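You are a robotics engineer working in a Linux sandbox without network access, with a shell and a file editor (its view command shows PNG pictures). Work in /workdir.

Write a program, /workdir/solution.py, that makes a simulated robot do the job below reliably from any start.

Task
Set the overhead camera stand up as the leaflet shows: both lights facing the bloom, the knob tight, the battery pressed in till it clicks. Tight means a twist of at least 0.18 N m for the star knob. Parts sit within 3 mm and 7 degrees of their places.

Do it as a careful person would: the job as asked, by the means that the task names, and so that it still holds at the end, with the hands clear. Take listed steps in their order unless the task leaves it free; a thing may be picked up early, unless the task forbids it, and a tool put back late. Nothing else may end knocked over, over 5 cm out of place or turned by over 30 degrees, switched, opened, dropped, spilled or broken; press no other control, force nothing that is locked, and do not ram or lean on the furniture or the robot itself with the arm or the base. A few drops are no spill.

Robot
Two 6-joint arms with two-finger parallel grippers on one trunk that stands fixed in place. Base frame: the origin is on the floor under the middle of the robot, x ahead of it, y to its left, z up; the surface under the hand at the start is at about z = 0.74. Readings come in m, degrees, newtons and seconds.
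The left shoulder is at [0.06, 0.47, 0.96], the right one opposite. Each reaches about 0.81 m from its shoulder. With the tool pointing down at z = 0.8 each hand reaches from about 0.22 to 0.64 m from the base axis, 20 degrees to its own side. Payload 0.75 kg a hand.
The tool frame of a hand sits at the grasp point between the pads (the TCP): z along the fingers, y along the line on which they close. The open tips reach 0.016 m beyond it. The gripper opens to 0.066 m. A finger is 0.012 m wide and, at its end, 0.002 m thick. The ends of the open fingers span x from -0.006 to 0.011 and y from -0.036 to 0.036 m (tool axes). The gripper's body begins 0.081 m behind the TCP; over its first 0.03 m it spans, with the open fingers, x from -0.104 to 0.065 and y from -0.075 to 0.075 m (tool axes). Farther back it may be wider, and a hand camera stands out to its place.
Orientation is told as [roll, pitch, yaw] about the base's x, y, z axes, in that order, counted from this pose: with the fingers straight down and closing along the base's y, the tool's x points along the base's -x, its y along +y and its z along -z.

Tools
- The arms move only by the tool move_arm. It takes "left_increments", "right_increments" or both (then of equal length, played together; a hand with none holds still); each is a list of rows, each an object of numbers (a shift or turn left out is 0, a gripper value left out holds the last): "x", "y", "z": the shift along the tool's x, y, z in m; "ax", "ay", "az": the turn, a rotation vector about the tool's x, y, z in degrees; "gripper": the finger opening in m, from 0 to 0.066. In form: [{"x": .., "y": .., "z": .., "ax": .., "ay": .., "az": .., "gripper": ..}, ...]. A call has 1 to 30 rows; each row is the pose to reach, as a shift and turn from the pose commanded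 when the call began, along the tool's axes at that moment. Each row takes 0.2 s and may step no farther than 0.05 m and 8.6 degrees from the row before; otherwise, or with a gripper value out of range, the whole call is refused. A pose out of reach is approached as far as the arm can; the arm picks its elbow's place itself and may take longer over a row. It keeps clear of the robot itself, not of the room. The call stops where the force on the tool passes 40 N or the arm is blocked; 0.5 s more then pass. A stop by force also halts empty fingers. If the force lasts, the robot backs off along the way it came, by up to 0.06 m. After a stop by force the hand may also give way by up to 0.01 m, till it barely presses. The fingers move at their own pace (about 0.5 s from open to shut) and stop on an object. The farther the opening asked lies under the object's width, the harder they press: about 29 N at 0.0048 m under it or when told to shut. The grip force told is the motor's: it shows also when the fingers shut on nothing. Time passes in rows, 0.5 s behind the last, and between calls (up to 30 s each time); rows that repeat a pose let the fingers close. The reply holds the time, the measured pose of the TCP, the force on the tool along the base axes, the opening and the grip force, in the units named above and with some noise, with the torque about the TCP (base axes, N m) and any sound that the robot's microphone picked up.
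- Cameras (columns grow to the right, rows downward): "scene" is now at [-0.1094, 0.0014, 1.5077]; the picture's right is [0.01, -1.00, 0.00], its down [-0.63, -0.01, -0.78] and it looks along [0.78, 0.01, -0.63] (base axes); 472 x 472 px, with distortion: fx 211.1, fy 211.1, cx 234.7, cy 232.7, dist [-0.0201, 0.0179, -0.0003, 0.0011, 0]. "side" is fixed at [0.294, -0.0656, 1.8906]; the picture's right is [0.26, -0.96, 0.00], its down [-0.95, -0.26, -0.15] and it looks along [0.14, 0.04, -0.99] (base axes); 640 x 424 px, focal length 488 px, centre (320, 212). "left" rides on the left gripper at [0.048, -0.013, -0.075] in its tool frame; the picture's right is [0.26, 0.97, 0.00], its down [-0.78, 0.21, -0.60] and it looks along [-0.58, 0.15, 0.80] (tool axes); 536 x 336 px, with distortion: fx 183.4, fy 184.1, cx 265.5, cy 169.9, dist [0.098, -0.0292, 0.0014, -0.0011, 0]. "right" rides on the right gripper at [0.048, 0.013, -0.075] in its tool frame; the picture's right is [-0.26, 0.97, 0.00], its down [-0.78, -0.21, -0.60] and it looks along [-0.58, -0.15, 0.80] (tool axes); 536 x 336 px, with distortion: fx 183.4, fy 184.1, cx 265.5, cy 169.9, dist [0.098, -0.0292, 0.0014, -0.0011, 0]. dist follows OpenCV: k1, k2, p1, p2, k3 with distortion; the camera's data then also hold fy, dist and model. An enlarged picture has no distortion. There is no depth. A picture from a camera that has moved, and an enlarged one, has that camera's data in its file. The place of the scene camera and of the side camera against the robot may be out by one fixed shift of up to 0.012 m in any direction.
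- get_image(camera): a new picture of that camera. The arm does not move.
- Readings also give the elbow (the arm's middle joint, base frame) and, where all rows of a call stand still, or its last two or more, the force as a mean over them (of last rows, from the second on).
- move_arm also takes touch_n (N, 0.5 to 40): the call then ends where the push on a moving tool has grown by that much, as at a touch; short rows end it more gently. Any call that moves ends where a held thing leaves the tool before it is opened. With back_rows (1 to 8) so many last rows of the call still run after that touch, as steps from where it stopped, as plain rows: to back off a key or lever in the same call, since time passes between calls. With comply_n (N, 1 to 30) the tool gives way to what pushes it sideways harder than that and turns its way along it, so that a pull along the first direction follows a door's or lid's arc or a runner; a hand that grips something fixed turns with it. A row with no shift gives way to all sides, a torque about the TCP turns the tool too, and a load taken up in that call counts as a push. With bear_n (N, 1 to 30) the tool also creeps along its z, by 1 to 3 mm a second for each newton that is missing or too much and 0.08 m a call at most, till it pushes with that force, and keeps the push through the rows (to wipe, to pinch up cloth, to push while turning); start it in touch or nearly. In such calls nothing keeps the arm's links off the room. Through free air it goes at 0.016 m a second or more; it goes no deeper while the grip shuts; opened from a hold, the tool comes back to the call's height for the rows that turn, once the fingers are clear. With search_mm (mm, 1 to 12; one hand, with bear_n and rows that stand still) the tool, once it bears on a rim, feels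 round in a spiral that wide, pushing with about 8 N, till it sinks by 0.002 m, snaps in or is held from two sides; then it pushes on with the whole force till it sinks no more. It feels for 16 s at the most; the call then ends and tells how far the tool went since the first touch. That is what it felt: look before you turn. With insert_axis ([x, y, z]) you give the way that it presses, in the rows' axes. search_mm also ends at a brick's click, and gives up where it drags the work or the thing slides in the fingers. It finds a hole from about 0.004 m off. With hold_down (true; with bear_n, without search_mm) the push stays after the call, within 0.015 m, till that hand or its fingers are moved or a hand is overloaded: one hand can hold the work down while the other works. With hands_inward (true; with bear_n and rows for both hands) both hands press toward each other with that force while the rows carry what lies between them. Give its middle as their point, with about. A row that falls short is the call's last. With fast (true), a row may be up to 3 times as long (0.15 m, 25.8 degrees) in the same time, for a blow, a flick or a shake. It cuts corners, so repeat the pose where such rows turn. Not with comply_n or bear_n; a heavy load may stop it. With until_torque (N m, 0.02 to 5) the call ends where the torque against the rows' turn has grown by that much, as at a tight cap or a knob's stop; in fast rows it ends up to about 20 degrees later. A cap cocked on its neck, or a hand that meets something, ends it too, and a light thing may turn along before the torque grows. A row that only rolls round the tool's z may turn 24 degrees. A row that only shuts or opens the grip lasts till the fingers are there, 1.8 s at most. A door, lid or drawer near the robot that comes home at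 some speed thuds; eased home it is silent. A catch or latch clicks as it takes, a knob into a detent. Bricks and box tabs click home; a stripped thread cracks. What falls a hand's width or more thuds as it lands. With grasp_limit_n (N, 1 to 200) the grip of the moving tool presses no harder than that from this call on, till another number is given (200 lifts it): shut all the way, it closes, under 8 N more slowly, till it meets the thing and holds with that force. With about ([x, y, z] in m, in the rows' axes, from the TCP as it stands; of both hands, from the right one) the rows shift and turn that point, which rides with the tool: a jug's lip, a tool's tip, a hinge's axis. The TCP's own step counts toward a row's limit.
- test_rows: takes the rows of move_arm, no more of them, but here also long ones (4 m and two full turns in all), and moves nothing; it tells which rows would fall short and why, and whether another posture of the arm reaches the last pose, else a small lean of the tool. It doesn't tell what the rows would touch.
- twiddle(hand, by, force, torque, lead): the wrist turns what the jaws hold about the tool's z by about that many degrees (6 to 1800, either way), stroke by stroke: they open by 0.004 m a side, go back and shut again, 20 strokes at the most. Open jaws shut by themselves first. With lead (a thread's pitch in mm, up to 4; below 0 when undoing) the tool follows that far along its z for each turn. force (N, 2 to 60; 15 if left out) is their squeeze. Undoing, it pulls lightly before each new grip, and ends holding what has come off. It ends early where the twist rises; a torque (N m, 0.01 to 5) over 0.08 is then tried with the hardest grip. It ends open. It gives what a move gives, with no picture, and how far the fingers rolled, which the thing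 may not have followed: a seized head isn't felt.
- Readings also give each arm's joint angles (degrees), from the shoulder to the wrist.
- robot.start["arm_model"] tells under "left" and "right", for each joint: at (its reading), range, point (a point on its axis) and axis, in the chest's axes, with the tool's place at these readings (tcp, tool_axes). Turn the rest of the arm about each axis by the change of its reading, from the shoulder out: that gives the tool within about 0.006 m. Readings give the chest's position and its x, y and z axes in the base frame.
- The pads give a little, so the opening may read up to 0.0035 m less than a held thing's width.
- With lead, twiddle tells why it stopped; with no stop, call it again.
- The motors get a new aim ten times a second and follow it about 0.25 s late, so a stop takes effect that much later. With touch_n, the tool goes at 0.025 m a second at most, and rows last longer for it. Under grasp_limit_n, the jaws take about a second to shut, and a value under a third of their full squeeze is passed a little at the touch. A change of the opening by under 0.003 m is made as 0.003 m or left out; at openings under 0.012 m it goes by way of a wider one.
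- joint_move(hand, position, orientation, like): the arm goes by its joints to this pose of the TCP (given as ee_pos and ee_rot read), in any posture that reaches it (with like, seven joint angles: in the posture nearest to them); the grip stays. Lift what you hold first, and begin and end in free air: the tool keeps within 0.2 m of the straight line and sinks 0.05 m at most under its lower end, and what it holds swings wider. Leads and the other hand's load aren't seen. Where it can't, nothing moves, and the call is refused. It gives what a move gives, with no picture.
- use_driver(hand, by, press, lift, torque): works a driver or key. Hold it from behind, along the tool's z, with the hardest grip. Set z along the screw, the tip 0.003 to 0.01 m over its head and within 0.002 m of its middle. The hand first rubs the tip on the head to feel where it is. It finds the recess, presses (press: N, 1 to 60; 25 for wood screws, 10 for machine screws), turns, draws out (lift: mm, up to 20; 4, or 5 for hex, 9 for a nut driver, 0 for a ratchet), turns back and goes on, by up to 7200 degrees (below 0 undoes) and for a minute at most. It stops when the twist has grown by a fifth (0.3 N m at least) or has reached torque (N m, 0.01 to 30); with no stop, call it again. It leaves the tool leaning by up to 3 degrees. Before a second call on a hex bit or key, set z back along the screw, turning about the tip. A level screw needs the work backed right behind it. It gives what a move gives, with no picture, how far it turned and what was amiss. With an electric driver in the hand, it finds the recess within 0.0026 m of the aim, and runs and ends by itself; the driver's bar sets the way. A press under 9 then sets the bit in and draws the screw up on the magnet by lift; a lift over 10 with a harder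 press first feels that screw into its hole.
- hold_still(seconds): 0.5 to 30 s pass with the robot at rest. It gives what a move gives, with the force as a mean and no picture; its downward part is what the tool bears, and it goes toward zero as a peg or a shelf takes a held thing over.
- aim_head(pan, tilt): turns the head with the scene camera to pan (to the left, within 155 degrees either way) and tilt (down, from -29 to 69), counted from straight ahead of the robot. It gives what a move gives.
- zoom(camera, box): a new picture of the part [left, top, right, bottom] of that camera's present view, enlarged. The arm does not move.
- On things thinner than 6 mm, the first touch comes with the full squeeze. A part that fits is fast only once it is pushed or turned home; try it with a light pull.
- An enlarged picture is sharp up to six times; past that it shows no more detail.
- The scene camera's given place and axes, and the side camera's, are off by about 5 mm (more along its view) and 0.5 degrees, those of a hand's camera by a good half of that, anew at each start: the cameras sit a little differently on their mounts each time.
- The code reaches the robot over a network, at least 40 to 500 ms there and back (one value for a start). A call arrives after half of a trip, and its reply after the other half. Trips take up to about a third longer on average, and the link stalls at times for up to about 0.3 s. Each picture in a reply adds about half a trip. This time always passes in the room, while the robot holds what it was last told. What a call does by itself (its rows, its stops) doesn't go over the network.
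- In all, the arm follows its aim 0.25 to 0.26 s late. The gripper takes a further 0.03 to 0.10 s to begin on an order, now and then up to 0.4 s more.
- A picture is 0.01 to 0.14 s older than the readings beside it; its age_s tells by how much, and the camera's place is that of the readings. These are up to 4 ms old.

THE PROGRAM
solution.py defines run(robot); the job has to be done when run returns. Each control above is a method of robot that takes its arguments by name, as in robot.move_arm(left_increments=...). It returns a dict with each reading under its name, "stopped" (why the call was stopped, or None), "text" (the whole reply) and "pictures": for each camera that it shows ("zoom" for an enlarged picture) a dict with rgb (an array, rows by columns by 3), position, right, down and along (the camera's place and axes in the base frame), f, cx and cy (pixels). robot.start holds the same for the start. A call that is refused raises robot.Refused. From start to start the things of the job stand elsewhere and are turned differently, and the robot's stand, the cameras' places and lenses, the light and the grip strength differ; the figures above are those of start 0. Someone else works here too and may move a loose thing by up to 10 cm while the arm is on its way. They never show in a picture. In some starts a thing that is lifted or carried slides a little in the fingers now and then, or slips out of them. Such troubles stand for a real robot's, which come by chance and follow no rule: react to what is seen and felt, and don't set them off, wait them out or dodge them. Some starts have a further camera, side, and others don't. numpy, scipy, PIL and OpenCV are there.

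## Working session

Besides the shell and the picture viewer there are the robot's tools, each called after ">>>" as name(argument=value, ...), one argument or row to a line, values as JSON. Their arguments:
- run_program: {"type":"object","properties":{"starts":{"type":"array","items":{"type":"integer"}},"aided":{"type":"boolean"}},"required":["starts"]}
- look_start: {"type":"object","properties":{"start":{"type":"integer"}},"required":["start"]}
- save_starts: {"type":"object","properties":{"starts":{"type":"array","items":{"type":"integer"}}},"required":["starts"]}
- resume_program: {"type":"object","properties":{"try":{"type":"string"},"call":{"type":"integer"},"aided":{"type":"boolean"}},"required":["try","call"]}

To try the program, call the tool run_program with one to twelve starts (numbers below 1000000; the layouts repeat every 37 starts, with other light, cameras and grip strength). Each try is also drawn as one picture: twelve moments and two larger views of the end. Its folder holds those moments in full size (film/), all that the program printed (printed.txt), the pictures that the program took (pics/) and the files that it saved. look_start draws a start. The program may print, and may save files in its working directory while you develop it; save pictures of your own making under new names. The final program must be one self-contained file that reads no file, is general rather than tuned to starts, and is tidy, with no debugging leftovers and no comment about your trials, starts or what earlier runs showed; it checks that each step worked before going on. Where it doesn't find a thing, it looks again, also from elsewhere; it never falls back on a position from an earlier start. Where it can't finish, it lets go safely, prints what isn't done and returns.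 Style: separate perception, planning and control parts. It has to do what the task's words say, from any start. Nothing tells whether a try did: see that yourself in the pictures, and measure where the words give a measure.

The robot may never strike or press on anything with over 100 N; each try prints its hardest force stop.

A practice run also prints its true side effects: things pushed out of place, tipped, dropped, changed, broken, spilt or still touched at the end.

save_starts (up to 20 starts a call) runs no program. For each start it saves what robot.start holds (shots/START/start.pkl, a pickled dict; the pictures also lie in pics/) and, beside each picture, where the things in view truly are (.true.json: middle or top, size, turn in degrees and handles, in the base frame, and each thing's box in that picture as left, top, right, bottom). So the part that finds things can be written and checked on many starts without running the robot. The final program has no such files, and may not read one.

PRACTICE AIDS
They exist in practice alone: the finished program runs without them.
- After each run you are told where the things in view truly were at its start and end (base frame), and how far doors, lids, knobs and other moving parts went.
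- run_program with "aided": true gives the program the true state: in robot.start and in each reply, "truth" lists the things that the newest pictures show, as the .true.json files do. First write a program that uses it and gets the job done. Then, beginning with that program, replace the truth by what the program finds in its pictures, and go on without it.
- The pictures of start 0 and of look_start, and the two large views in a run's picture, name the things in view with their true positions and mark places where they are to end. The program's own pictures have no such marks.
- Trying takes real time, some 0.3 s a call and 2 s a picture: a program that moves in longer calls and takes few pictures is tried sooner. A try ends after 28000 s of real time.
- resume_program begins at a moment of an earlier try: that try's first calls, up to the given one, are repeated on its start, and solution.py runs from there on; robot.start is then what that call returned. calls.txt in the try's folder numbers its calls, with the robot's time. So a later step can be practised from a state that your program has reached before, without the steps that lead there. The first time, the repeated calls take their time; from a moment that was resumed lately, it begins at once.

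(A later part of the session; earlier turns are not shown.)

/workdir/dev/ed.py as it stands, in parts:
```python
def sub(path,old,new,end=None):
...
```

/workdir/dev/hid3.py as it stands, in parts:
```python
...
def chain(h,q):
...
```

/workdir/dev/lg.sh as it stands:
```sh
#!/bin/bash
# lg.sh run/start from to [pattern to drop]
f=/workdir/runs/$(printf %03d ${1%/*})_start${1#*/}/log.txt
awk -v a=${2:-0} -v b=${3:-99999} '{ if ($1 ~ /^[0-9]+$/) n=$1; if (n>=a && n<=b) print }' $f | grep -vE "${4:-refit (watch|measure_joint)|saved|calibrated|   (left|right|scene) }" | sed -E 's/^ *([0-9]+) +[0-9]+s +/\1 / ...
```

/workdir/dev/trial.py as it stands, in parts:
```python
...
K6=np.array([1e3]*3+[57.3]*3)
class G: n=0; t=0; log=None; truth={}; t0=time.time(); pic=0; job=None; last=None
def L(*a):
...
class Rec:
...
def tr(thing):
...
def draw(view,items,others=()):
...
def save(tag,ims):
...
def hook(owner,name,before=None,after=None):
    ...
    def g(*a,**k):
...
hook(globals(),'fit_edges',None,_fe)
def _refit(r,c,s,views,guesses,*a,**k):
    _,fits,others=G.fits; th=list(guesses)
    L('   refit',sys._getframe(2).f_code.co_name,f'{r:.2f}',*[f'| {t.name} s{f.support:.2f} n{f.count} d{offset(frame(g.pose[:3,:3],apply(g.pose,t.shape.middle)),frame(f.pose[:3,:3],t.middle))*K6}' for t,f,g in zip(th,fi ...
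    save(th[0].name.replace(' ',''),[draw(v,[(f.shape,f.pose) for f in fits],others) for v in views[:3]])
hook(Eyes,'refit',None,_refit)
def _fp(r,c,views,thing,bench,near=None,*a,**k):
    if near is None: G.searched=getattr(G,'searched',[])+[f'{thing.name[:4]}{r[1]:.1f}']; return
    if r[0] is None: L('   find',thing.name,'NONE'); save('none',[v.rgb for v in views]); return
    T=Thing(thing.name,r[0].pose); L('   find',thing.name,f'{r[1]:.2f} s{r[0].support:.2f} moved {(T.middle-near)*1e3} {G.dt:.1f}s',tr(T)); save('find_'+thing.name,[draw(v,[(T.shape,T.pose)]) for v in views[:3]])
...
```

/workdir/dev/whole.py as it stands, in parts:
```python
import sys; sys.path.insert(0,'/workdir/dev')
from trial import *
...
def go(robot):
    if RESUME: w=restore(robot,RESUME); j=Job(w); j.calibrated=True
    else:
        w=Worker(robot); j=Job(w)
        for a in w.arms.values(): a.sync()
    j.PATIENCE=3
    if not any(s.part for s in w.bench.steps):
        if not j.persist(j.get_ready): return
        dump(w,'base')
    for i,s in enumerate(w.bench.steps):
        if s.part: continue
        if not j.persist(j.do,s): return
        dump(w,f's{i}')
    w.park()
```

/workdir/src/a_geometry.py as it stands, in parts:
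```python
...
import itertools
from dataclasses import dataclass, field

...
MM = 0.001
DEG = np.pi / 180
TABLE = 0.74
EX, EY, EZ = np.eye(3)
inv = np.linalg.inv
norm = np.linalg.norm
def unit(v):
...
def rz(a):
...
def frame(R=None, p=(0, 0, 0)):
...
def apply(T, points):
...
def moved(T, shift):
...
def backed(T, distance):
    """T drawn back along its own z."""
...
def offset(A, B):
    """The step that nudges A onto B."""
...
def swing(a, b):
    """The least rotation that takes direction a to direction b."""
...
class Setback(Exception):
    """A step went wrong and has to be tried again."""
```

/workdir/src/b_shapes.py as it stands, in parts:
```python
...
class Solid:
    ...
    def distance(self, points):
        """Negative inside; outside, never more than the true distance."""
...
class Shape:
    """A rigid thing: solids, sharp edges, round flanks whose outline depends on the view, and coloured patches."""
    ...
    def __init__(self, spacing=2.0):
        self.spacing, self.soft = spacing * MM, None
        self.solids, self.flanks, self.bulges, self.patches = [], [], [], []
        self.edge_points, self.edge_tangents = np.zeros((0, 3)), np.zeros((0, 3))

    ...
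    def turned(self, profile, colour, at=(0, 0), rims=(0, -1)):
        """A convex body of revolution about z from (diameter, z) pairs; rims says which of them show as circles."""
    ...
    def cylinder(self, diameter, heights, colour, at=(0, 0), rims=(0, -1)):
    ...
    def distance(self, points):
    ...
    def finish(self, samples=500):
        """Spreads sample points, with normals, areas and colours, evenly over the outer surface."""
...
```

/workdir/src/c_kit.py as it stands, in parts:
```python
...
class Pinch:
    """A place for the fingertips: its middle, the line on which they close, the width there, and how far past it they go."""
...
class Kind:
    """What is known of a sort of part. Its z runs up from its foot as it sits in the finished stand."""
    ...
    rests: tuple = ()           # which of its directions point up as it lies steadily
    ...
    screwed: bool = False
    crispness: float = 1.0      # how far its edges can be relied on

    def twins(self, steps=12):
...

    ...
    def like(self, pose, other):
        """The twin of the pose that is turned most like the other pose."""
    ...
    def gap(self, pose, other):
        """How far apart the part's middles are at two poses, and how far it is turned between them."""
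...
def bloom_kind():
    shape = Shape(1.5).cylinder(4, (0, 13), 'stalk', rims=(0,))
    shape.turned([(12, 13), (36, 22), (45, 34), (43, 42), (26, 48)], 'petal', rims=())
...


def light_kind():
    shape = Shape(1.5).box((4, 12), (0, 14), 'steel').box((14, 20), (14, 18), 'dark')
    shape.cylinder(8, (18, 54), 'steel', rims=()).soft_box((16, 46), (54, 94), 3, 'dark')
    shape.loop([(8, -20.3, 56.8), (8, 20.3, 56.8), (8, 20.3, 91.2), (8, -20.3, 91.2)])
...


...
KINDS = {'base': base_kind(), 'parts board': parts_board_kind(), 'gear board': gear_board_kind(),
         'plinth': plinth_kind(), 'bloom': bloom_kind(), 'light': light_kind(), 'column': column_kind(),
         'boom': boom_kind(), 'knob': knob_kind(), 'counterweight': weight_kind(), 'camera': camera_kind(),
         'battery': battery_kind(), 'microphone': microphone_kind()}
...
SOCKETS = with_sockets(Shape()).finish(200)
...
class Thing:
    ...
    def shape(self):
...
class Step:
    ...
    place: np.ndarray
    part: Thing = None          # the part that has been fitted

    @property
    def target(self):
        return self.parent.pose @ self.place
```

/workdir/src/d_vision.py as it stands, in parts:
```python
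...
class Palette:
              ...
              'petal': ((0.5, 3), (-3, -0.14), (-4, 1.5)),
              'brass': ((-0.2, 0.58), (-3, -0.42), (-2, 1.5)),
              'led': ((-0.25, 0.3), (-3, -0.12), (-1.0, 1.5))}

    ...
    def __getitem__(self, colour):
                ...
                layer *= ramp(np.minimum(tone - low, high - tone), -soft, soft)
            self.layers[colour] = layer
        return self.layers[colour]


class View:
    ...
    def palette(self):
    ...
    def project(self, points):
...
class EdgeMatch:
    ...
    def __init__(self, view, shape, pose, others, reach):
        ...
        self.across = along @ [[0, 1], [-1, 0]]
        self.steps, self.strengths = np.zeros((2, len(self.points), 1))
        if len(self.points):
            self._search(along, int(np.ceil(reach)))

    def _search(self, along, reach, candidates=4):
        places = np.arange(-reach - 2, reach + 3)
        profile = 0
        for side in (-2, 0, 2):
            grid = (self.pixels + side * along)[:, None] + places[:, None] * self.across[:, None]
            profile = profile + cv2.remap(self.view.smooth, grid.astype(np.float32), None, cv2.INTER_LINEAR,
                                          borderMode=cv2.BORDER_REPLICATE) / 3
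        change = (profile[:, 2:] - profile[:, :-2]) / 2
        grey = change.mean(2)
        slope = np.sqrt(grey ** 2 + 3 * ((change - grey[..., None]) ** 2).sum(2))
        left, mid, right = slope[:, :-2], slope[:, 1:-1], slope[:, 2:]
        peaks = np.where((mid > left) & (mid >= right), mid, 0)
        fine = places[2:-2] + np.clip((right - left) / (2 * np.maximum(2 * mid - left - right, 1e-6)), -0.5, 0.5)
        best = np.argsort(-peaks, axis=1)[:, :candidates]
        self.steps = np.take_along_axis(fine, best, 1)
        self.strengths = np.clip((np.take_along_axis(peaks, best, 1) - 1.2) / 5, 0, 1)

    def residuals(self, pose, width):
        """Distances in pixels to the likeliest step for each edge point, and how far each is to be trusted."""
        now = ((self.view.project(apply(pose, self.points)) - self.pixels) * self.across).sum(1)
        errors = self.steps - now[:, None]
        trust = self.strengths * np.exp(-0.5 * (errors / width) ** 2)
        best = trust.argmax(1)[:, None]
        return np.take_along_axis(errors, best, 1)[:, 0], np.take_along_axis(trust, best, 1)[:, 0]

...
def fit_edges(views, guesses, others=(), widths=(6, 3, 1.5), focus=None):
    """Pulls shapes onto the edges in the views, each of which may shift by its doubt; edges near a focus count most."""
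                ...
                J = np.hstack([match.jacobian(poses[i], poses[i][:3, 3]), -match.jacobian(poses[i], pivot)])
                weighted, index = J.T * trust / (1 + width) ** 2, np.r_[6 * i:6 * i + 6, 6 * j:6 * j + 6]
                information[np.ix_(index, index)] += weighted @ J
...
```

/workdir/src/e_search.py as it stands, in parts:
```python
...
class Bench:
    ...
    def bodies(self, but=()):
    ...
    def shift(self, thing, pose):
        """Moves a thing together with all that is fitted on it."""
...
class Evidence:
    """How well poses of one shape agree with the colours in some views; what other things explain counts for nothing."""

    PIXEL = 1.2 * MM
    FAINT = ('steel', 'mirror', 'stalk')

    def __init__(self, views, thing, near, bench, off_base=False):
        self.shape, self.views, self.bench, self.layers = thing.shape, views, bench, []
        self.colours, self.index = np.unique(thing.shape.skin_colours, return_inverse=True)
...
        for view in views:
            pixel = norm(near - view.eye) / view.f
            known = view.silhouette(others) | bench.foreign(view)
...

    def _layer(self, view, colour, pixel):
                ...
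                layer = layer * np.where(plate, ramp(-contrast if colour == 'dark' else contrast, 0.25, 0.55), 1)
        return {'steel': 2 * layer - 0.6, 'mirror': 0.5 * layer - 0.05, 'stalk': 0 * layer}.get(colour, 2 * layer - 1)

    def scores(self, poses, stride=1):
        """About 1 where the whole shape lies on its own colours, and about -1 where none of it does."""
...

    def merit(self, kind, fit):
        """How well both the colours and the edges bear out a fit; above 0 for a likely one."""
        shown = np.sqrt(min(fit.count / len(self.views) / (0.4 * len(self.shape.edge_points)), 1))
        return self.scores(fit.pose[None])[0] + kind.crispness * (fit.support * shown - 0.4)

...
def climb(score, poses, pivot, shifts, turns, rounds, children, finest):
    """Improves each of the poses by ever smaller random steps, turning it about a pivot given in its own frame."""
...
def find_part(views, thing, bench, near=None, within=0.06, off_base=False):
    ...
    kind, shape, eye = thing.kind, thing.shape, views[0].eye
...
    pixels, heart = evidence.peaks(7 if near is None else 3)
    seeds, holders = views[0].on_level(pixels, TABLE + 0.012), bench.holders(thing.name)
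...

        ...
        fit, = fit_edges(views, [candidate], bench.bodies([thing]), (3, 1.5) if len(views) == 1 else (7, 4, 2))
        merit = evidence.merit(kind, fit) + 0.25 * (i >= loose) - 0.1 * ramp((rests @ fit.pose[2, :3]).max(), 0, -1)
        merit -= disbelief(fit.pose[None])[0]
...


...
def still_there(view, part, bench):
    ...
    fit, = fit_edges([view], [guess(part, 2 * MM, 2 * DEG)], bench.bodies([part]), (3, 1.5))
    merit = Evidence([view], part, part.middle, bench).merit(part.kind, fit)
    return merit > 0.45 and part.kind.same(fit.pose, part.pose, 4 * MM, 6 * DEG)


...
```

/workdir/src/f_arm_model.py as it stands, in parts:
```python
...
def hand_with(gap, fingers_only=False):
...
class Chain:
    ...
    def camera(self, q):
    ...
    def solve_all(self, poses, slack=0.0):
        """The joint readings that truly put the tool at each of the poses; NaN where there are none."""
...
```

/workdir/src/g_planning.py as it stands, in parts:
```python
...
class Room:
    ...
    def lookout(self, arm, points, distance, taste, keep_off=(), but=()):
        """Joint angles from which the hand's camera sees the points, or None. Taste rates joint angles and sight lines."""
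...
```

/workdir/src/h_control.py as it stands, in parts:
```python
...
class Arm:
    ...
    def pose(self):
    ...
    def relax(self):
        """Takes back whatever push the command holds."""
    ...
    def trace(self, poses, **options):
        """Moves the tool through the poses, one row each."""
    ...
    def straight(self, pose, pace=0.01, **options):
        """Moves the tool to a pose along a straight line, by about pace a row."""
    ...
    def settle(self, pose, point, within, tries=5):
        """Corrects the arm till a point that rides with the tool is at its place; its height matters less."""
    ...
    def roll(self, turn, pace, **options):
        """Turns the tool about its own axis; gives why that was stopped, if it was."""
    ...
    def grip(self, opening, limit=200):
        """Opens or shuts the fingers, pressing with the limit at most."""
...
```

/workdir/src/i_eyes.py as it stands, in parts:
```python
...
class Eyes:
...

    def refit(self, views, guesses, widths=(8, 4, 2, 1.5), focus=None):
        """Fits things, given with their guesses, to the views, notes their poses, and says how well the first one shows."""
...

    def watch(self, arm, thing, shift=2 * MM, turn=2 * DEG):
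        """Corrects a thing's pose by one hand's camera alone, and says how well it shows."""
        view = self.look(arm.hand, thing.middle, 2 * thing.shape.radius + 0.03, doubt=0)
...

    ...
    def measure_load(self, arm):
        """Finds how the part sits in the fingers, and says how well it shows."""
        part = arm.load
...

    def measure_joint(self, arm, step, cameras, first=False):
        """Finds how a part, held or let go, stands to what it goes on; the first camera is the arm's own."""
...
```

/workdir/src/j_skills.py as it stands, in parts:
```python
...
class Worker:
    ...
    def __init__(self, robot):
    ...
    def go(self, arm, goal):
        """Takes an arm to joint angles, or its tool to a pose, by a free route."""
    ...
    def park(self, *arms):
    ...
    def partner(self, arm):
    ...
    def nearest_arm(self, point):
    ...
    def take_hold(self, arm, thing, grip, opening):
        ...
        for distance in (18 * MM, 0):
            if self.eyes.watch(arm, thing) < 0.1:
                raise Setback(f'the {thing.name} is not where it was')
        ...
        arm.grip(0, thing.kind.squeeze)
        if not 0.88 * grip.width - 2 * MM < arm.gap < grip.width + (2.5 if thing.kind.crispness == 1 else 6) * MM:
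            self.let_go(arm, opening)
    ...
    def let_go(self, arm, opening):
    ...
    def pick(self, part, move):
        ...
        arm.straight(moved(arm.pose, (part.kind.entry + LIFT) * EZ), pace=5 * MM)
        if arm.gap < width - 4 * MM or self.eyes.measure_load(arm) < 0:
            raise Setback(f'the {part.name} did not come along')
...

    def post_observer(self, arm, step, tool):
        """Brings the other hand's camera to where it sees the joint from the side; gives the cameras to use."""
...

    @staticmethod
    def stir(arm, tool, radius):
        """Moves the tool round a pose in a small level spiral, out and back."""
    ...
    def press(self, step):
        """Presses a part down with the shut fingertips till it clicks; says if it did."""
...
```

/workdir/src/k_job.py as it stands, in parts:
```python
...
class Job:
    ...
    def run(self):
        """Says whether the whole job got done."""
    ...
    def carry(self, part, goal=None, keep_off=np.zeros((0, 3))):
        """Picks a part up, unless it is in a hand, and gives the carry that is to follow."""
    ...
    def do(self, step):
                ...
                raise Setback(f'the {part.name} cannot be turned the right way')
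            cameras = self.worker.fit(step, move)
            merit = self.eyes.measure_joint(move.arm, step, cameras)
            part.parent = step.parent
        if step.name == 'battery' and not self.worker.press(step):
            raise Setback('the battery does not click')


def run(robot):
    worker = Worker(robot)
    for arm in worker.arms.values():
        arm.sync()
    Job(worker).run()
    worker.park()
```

View /tmp/a.png

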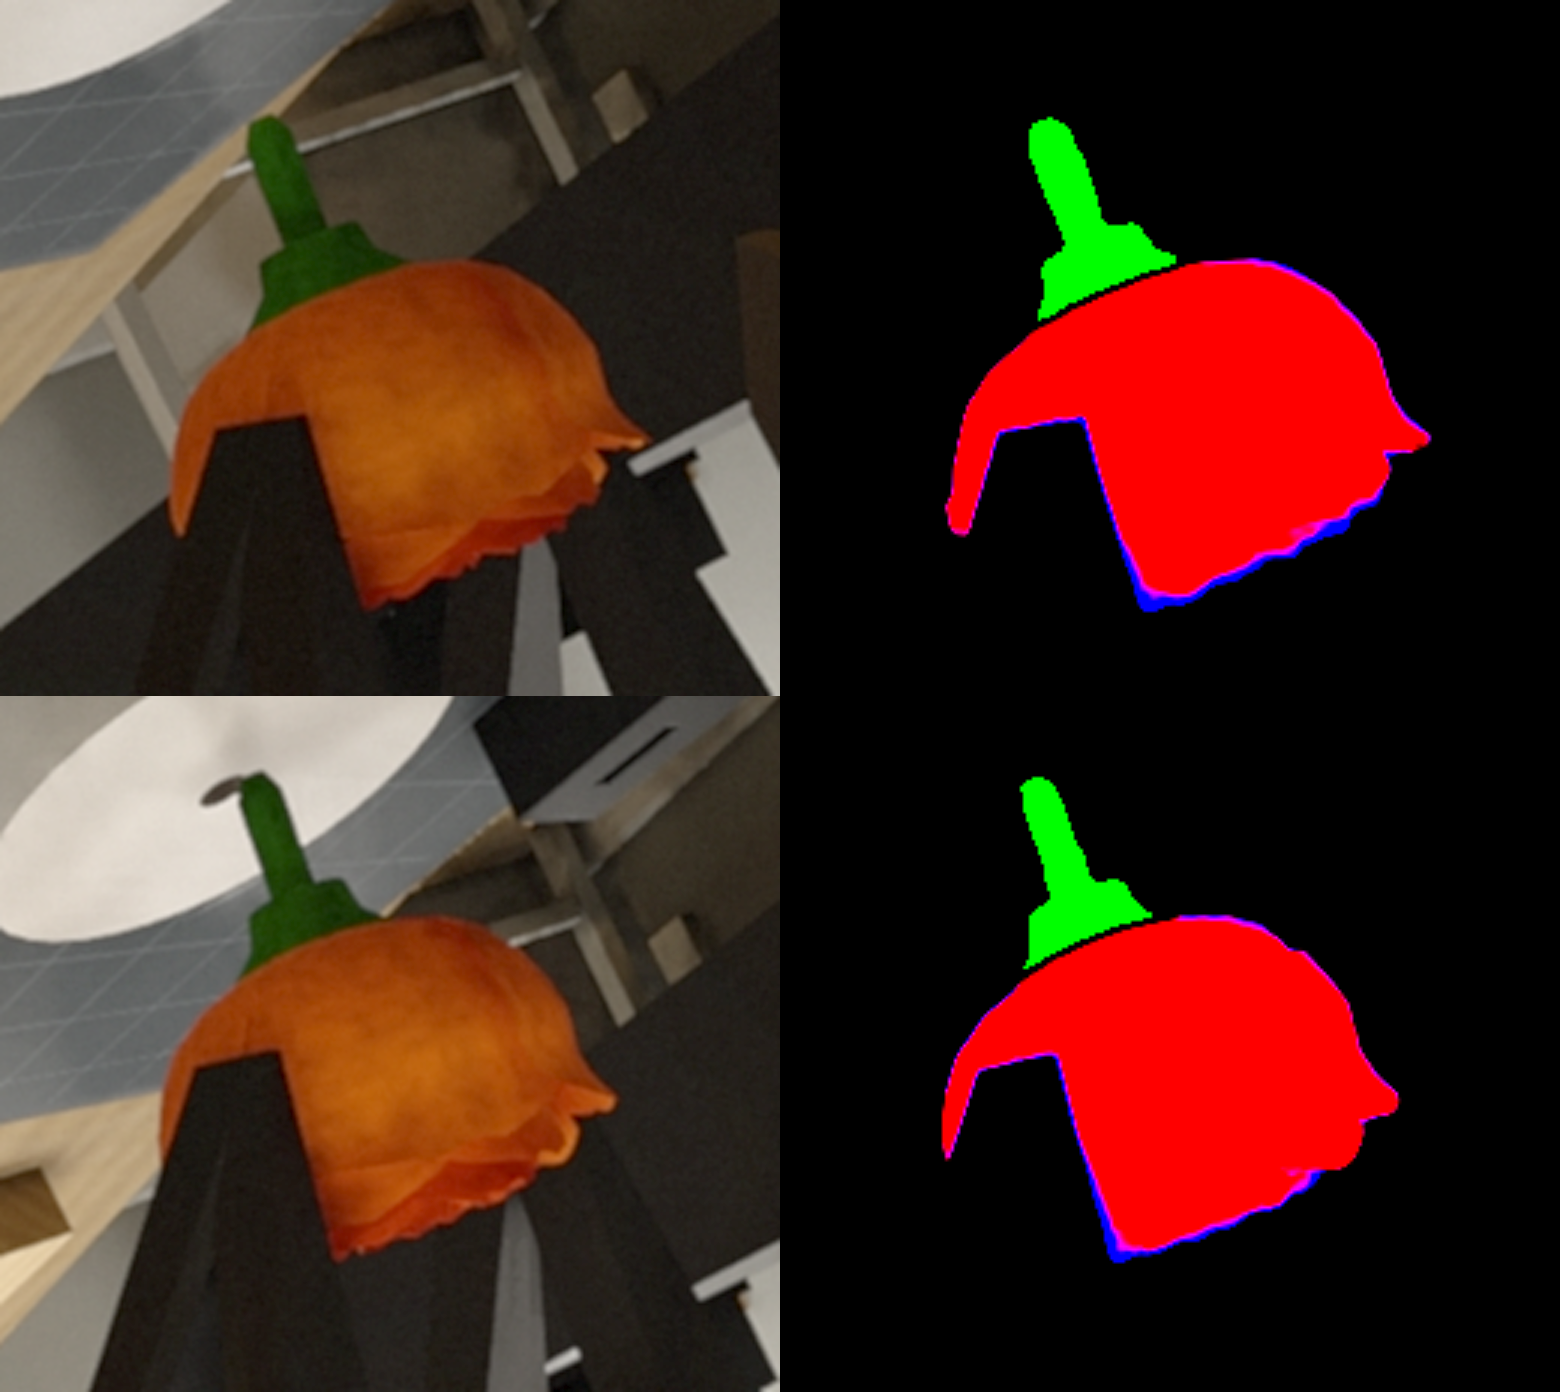

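```bash
cd /workdir; python3 - <<'E'
import sys; sys.path.insert(0,'/workdir/dev')
from ed import sub
# shapes
sub('src/b_shapes.py','''        self.spacing, self.soft = spacing * MM, None
''','''        self.spacing, self.soft = spacing * MM, None
        self.ragged = None      # for a thing of which only the outline is known: how uneven that is, by colour
''')
sub('src/c_kit.py','''    shape = Shape(1.5).cylinder(4, (0, 13), 'stalk', rims=(0,))''','''    shape = Shape(0.8).turned([(1, 0), (2.8, 0.1), (4, 1.5), (4, 13)], 'stalk', rims=()).turned([(10, 13), (15, 18)], 'stalk', rims=())
    shape.spacing, shape.ragged = 2 * MM, {'stalk': 0, 'petal': 1.5 * MM}
    shape.turned([(16, 18), (32, 22), (41, 29), (46.5, 40), (26, 47)], 'petal', rims=())
    rests = (-EZ, unit(np.array([0, 1, 0.8])))
    return Kind(shape.finish(), 0, rests, [Pinch((0, 0, 36), EX, 44)], entry=13 * MM, squeeze=10)
''','''

def light_kind''')
sub('src/c_kit.py','''    crispness: float = 1.0      # how far its edges can be relied on
''','')
# vision
sub('src/d_vision.py',"""              'brass':""","""              'stalk': ((-3, -0.35), (-3, -0.1), (-4, 1.5)),
              'brass':""")
sub('src/d_vision.py','''            self.layers[colour] = layer
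''','''            self.layers[colour] = np.maximum(layer, 0.8 * self['red']) if colour == 'petal' else layer
''')
sub('src/d_vision.py','''        self.steps, self.strengths = np.zeros((2, len(self.points), 1))
''','''        self.steps, self.strengths = np.zeros((2, len(self.points), 1))
        self.leeway = np.zeros(len(self.points))
        if len(self.points) and shape.ragged:
            solids = [shape.solids[i] for i in np.argmin([solid.distance(self.points) for solid in shape.solids], axis=0)]
            inward = view.project(apply(pose, np.array([solid.middle for solid in solids]))) - self.pixels
            self.across *= np.where((inward * self.across).sum(1, keepdims=True) < 0, -1, 1)
            self.leeway = np.array([shape.ragged[solid.colour] for solid in solids]) * view.f / depth[keep]
            stencil = cv2.GaussianBlur(np.max([view.palette[colour] for colour in shape.ragged], axis=0), (0, 0), 0.8)
            self._choose(30 * np.maximum(self._changes(stencil, along, reach + 2.5 * self.leeway.max()), 0))
        elif len(self.points):
            change = self._changes(view.smooth, along, reach)
            grey = change.mean(2)
            self._choose(np.sqrt(grey ** 2 + 3 * ((change - grey[..., None]) ** 2).sum(2)))

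    def _changes(self, image, along, reach):
        """How the image changes, pixel by pixel, across each edge point."""
        places, profile = np.arange(-np.ceil(reach) - 2, np.ceil(reach) + 3), 0
        for side in (-2, 0, 2):
            grid = (self.pixels + side * along)[:, None] + places[:, None] * self.across[:, None]
            profile = profile + cv2.remap(image, grid.astype(np.float32), None, cv2.INTER_LINEAR, borderMode=cv2.BORDER_REPLICATE) / 3
        return (profile[:, 2:] - profile[:, :-2]) / 2

    def _choose(self, slope, candidates=4):
        left, mid, right = slope[:, :-2], slope[:, 1:-1], slope[:, 2:]
        peaks = np.where((mid > left) & (mid >= right), mid, 0)
        fine = np.arange(mid.shape[1]) - mid.shape[1] // 2 + np.clip((right - left) / (2 * np.maximum(2 * mid - left - right, 1e-6)), -0.5, 0.5)
''',"        best = np.argsort(-peaks")
sub('src/d_vision.py',"np.exp(-0.5 * (errors / width) ** 2)","np.exp(-0.5 * (errors / (width + self.leeway[:, None])) ** 2)")
sub('src/d_vision.py',"J.T * trust / (1 + width) ** 2","J.T * trust / (1 + width + 2 * match.leeway) ** 2")
# search
sub('src/e_search.py',"FAINT = ('steel', 'mirror', 'stalk')","FAINT = ('steel', 'mirror')")
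sub('src/e_search.py',", 'stalk': 0 * layer}","}")
sub('src/e_search.py',"def __init__(self, views, thing, near, bench, off_base=False):","def __init__(self, views, thing, near, bench, others=()):")
sub('src/e_search.py',"""        others = bench.bodies([thing, *bench.slabs.values()]) + [(bench['base'].shape if off_base else SOCKETS, bench['base'].pose)]
""","")
sub('src/e_search.py',"""    def merit(self, kind, fit):""","""    def merit(self, fit):""")
sub('src/e_search.py',"""+ kind.crispness * (fit.support * shown - 0.4)""","""+ fit.support * shown - 0.4""")
sub('src/e_search.py',"fit.count / len(self.views) / (0.4 * len(self.shape.edge_points))","fit.count / len(self.views) / max(0.4 * len(self.shape.edge_points), 50)")
sub('src/e_search.py',"""    evidence = Evidence(views, thing, np.array([0.45, 0, TABLE]) if near is None else near, bench, off_base)
""","""    others = bench.bodies([thing, *bench.slabs.values()]) + [(bench['base'].shape if off_base else SOCKETS, bench['base'].pose)]
    evidence = Evidence(views, thing, np.array([0.45, 0, TABLE]) if near is None else near, bench, others)
""")
sub('src/e_search.py',"evidence.merit(kind, fit)","evidence.merit(fit)")
sub('src/e_search.py',".merit(part.kind, fit)",".merit(fit)")
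# eyes
sub('src/i_eyes.py','''    def refit(self, views, guesses''','''    def refit(self, views, guesses, widths, focus=None):
        """Fits things, given with their guesses, to the views and notes their poses. If the first of them fits badly, it is
        sought nearby by its colours. Says whether it shows."""
        (thing, first), *rest = guesses.items()
        evidence, others = Evidence(views[:2], thing, thing.middle, self.bench), self.bench.bodies(guesses)

        def fitted(pose):
            fits = fit_edges(views, [replace(first, pose=pose), *(entry for _, entry in rest)], others, widths, focus)
            return evidence.merit(fits[0]), fits

        merit, fits = fitted(first.pose)
        if merit < 0.2 or fits[0].support < 0.6:
            poses = climb(lambda poses: (poses, evidence.scores(poses, 2)), np.tile(first.pose, (4, 1, 1)), thing.shape.middle,
                          (6 * MM,) * 3, (0.15,) * 3, 12, 16, 0.15)[0]
            better, others_fits = max(map(fitted, poses), key=lambda outcome: outcome[0])
            if better > merit + 0.15:
                merit, fits = better, others_fits
        if merit < 0.05 or fits[0].support < 0.45:
            return False
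        for thing, fit in reversed(list(zip(guesses, fits))):
            self.bench.shift(thing, fit.pose)
        for arm in self.arms.values():
            arm.carry(arm.load)
        return True

''','''    def watch(''')
sub('src/i_eyes.py',"camera alone, and says how well it shows","camera alone, and says whether it shows")
sub('src/i_eyes.py',"in the fingers, and says how well it shows","in the fingers, and says whether it shows")
sub('src/a_geometry.py',"from dataclasses import dataclass, field","from dataclasses import dataclass, field, replace")
sub('src/c_kit.py','''    part: Thing = None          # the part that has been fitted

    @property
    def target(self):
        return self.parent.pose @ self.place
''','''    part: Thing = None          # the part that has been fitted
    done: bool = False

    @property
    def kind(self):
        return KINDS[self.name]

    @property
    def target(self):
        return self.parent.pose @ self.place

    def miss(self, pose):
        """Where the foot of the part at this pose is from its place, along the axes of that."""
        foot = np.array(self.kind.foot, float)
        return (apply(pose, foot) - apply(self.kind.like(self.target, pose), foot)) @ self.target[:3, :3]

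    def assign(self, part):
        """Notes that a part is on, or with None, that it is off again."""
        if self.part:
            self.part.parent, self.part.examined, self.done = None, False, False
        self.part = part
        if part:
            part.parent = self.parent
''')
# skills
sub('src/j_skills.py',"if self.eyes.watch(arm, thing) < 0.1:","if not self.eyes.watch(arm, thing):")
sub('src/j_skills.py',"(2.5 if thing.kind.crispness == 1 else 6) * MM","(6 if thing.shape.ragged else 2.5) * MM")
sub('src/j_skills.py',"self.eyes.measure_load(arm) < 0:","not self.eyes.measure_load(arm):")
sub('src/j_skills.py','''    def post_observer(self, arm, step, tool):''','''    def post_observer(self, arm, step, tool, sights):
        """Brings the other hand's camera to where it sees the joint from a new side; gives the cameras to use."""
        observer, kind = self.partner(arm), step.kind
        mouth = apply(step.target, kind.foot + (kind.entry + 3 * MM) * EZ)
        angles = arm.chain.solve_all(np.array([tool, backed(tool, APPROACH), moved(tool, kind.entry * EZ)]), 8 * DEG)
        keep_off = [body for q in angles if not np.isnan(q[0]) for body in arm.chain.bodies(q, OPEN)]
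        if kind.screwed:
            keep_off += [(hand_with(OPEN), tool @ frame(rz(turn))) for turn in np.arange(12) * np.pi / 6]
        last, weight = (sights[-1], 3) if sights else (arm.chain.camera(arm.q)[:3, 3] - mouth, 1.2)

        def taste(angles, ways):
            alike = np.abs(unit(ways * (1, 1, 0)) @ unit(last * (1, 1, 0)))
            return 3 * np.abs(ways[:, 2] - 0.35) + weight * alike + 0.7 * norm((angles - observer.q) * TRAVEL, axis=1)

        points = mouth + np.array([EX, EY, -EX, -EY, EZ]) * 6 * MM
        q = self.room.lookout(observer, points, 0.16 if kind.screwed else 0.12, taste, keep_off, [arm.load])
        if q is None:
            self.park(observer)
            return [arm.hand, 'scene']
        self.go(observer, q)
        sights.append(observer.chain.camera(observer.q)[:3, 3] - mouth)
        return [arm.hand, observer.hand, 'scene']

    def fit(self, step, move):
        """Lines the held part up over its place by sight, eases it in, pushes it home, lets go and sees that it is there."""
        arm, part, kind, sights = move.arm, move.arm.load, step.kind, []

        def tool(height, aside=np.zeros(3)):
            return moved(kind.like(step.target, move.end), height * step.target[:3, 2] + aside) @ inv(arm.held)

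        def measure(first=False):
            if not self.eyes.measure_joint(arm, step, cameras, first):
                arm.straight(moved(arm.pose, LIFT * EZ), learn=False)
                raise Setback(f'the {part.name} does not show in the fingers')

        self.go(arm, tool(kind.entry + LIFT))
        cameras = self.post_observer(arm, step, tool(kind.proud), sights)
        measure(first=True)
        for attempt in range(12):
            if attempt % 3 == 0:
                arm.straight(tool(kind.entry + 5 * MM), pace=5 * MM, learn=attempt == 0)
                if attempt or part.shape.ragged:
                    cameras = self.post_observer(arm, step, tool(kind.proud), sights)
                measure()
            aside = step.target[:3, :3] @ rz(2.4 * attempt)[:, 0] * 0.35 * MM * np.sqrt(max(attempt - 2, 0))
            arm.straight(tool(kind.entry + 2 * MM, aside), pace=2 * MM, learn=attempt == 0)
            arm.settle(tool(kind.entry + 2 * MM, aside), apply(arm.held, np.array(kind.foot)), 0.45 * MM)
            arm.straight(tool(kind.entry - 5 * MM, aside), pace=1 * MM, learn=False)
            if step.miss(part.pose)[2] > kind.entry - 3 * MM:
                self.stir(arm, tool(kind.entry - 4 * MM, aside), 1.2 * MM)
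            measure()
            if step.miss(part.pose)[2] < kind.entry - 2.5 * MM and norm(step.miss(part.pose)[:2]) < 2.5 * MM:
                break
        else:
            arm.straight(moved(arm.pose, LIFT * EZ), learn=False)
            raise Setback(f'the {part.name} does not go in')
        depth = 6 * MM if kind.screwed else kind.proud
        for push in (2 * MM, 5 * MM, 9 * MM):
            arm.straight(tool(depth - push), pace=2 * MM, learn=False)
            if step.miss(part.pose)[2] < depth + 1 * MM:
                break
            self.stir(arm, tool(depth - push), 1.5 * MM)
        if kind.screwed:
            arm.relax()
            arm.roll(160 * DEG - arm.q[5], 15 * DEG, bear_n=5)
        step.assign(part)
        self.let_go(arm, move.end_opening)
        part.pose = kind.like(part.pose, step.target)
        self.check(step, arm, cameras, depth + 5 * MM)

    def check(self, step, arm, cameras, height):
        """Sees that a part is in its place, or no more than a height above it."""
        part = step.part
        shows = self.eyes.measure_joint(arm, step, cameras)
        miss = step.miss(part.pose)
        if not shows or norm(miss[:2]) > 3 * MM or miss[2] > height or step.kind.gap(part.pose, step.target)[1] > 9 * DEG:
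            step.assign(None)
            raise Setback(f'the {part.name} is not in its place')

    @staticmethod
    def stir(arm, tool, radius):
        """Moves the tool round a pose in a small level spiral, out and back."""
        turns = np.arange(1, 25) * np.pi / 4
        arm.trace([moved(tool, rz(turn)[:, 0] * radius * np.sin(turn / 6) ** 2) for turn in turns], learn=False)

    def screw(self, step):
        """Turns the knob down stroke by stroke, and then tightens it."""
        arm, knob, tip, opening = self.nearest_arm(step.part.middle), step.part, FINGERTIP * EZ, 0.046
        height = np.clip(step.miss(knob.pose)[2], 0, 7 * MM)

        def tool(above):
            """The tool on the knob's axis, rolled as it is now."""
            axes = swing(arm.pose[:3, 2], -step.target[:3, 2]) @ arm.pose[:3, :3]
            return frame(axes, apply(step.target, (above + 15 * MM) * EZ) - axes @ tip)

        self.park(self.partner(arm))
        arm.opening = opening
        self.go(arm, tool(height + 0.03))
        arm.roll(-60 * DEG * int((arm.q[5] + 170 * DEG) / (60 * DEG)), 23 * DEG)
        for _ in range(14):
            arm.straight(tool(height), pace=3 * MM)
            arm.settle(tool(height), tip, 0.8 * MM, 3)
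            arm.grip(0, 12)
            if arm.gap < 0.026:
                break
            stopped = arm.roll(min(300 * DEG, 150 * DEG - arm.q[5]), 15 * DEG, until_torque=0.12)
            if stopped and height < 2.5 * MM and self.tighten(arm):
                self.let_go(arm, opening)
                return
            height = max(height - 0.85 * MM, 0)
            arm.grip(opening)
            arm.roll(-60 * DEG * int((arm.q[5] + 170 * DEG) / (60 * DEG)), 23 * DEG)
        self.let_go(arm, opening)
        self.check(step, arm, [arm.hand, 'scene'], 7 * MM)
        raise Setback('the knob does not get tight')

''','''    @staticmethod
    def tighten''')
sub('src/k_job.py','''            cameras = self.worker.fit(step, move)''','''            self.worker.fit(step, move)
        if step.kind.screwed:
            self.worker.screw(step)
            boom = next(other for other in self.bench.steps if other.name == 'boom')
            self.bench.shift(boom.part, boom.target)
            step.part.pose = step.target
        elif step.kind.proud and not self.worker.press(step):
            raise Setback(f'the {step.name} does not click')
        step.done = True


''','def run(robot)')
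sub('dev/trial.py','''def _refit(r,c,s,views,guesses,*a,**k):''','''hook(Evidence,'merit',None,lambda r,c,s,fit:G.__dict__.get('ms',[]).append((r,G.fits)))
def _r0(*a,**k): G.ms=[]
def _refit(r,c,s,views,guesses,*a,**k):
    m,G.fits=G.ms[0]; b=max(G.ms,key=lambda e:e[0]); n=len(G.ms)
    if b[0]>m+0.15: m,G.fits=b
    G.ms=[]; r=f'{m:.2f}'+('' if r else ' FAIL')+(' REGAIN' if n>1 else '')
    _,fits,others=G.fits; th=list(guesses)
    L('   refit',sys._getframe(2).f_code.co_name,r,*[f'| {t.name} s{f.support:.2f} n{f.count} d{offset(frame(g.pose[:3,:3],apply(g.pose,t.shape.middle)),frame(f.pose[:3,:3],apply(f.pose,t.shape.middle)))*K6}' for t,f,g in zip(th,fits,guesses.values())],tr(th[0]))
    save(th[0].name.replace(' ',''),[draw(v,[(f.shape,f.pose) for f in fits],others) for v in views[:3]])
hook(Eyes,'refit',_r0,_refit)
''','def _fp(')
sub('dev/whole.py','if s.part: continue','if s.done: continue')
E
sed -i 's/refit (watch|measure_joint)|saved/refit (watch|measure_joint) [-0-9.]+ \\||saved/' dev/lg.sh; cp dev/whole.py solution.py; python3 -c "
import sys; sys.path.insert(0,'dev')
import trial"; grep -n "saved" runs/022_start9/log.txt runs/022_start22/log.txt
```

```text
runs/022_start9/log.txt:40: 241  234s == saved base
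runs/022_start9/log.txt:57: 281  264s == saved s0
runs/022_start22/log.txt:14: 123  139s == saved base
runs/022_start22/log.txt:31: 168  170s == saved s0
runs/022_start22/log.txt:59: 263  242s == saved s1
runs/022_start22/log.txt:76: 310  274s == saved s2
runs/022_start22/log.txt:102: 382  360s == saved s3
runs/022_start22/log.txt:119: 427  400s == saved s4
runs/022_start22/log.txt:138: 480  438s == saved s5
```

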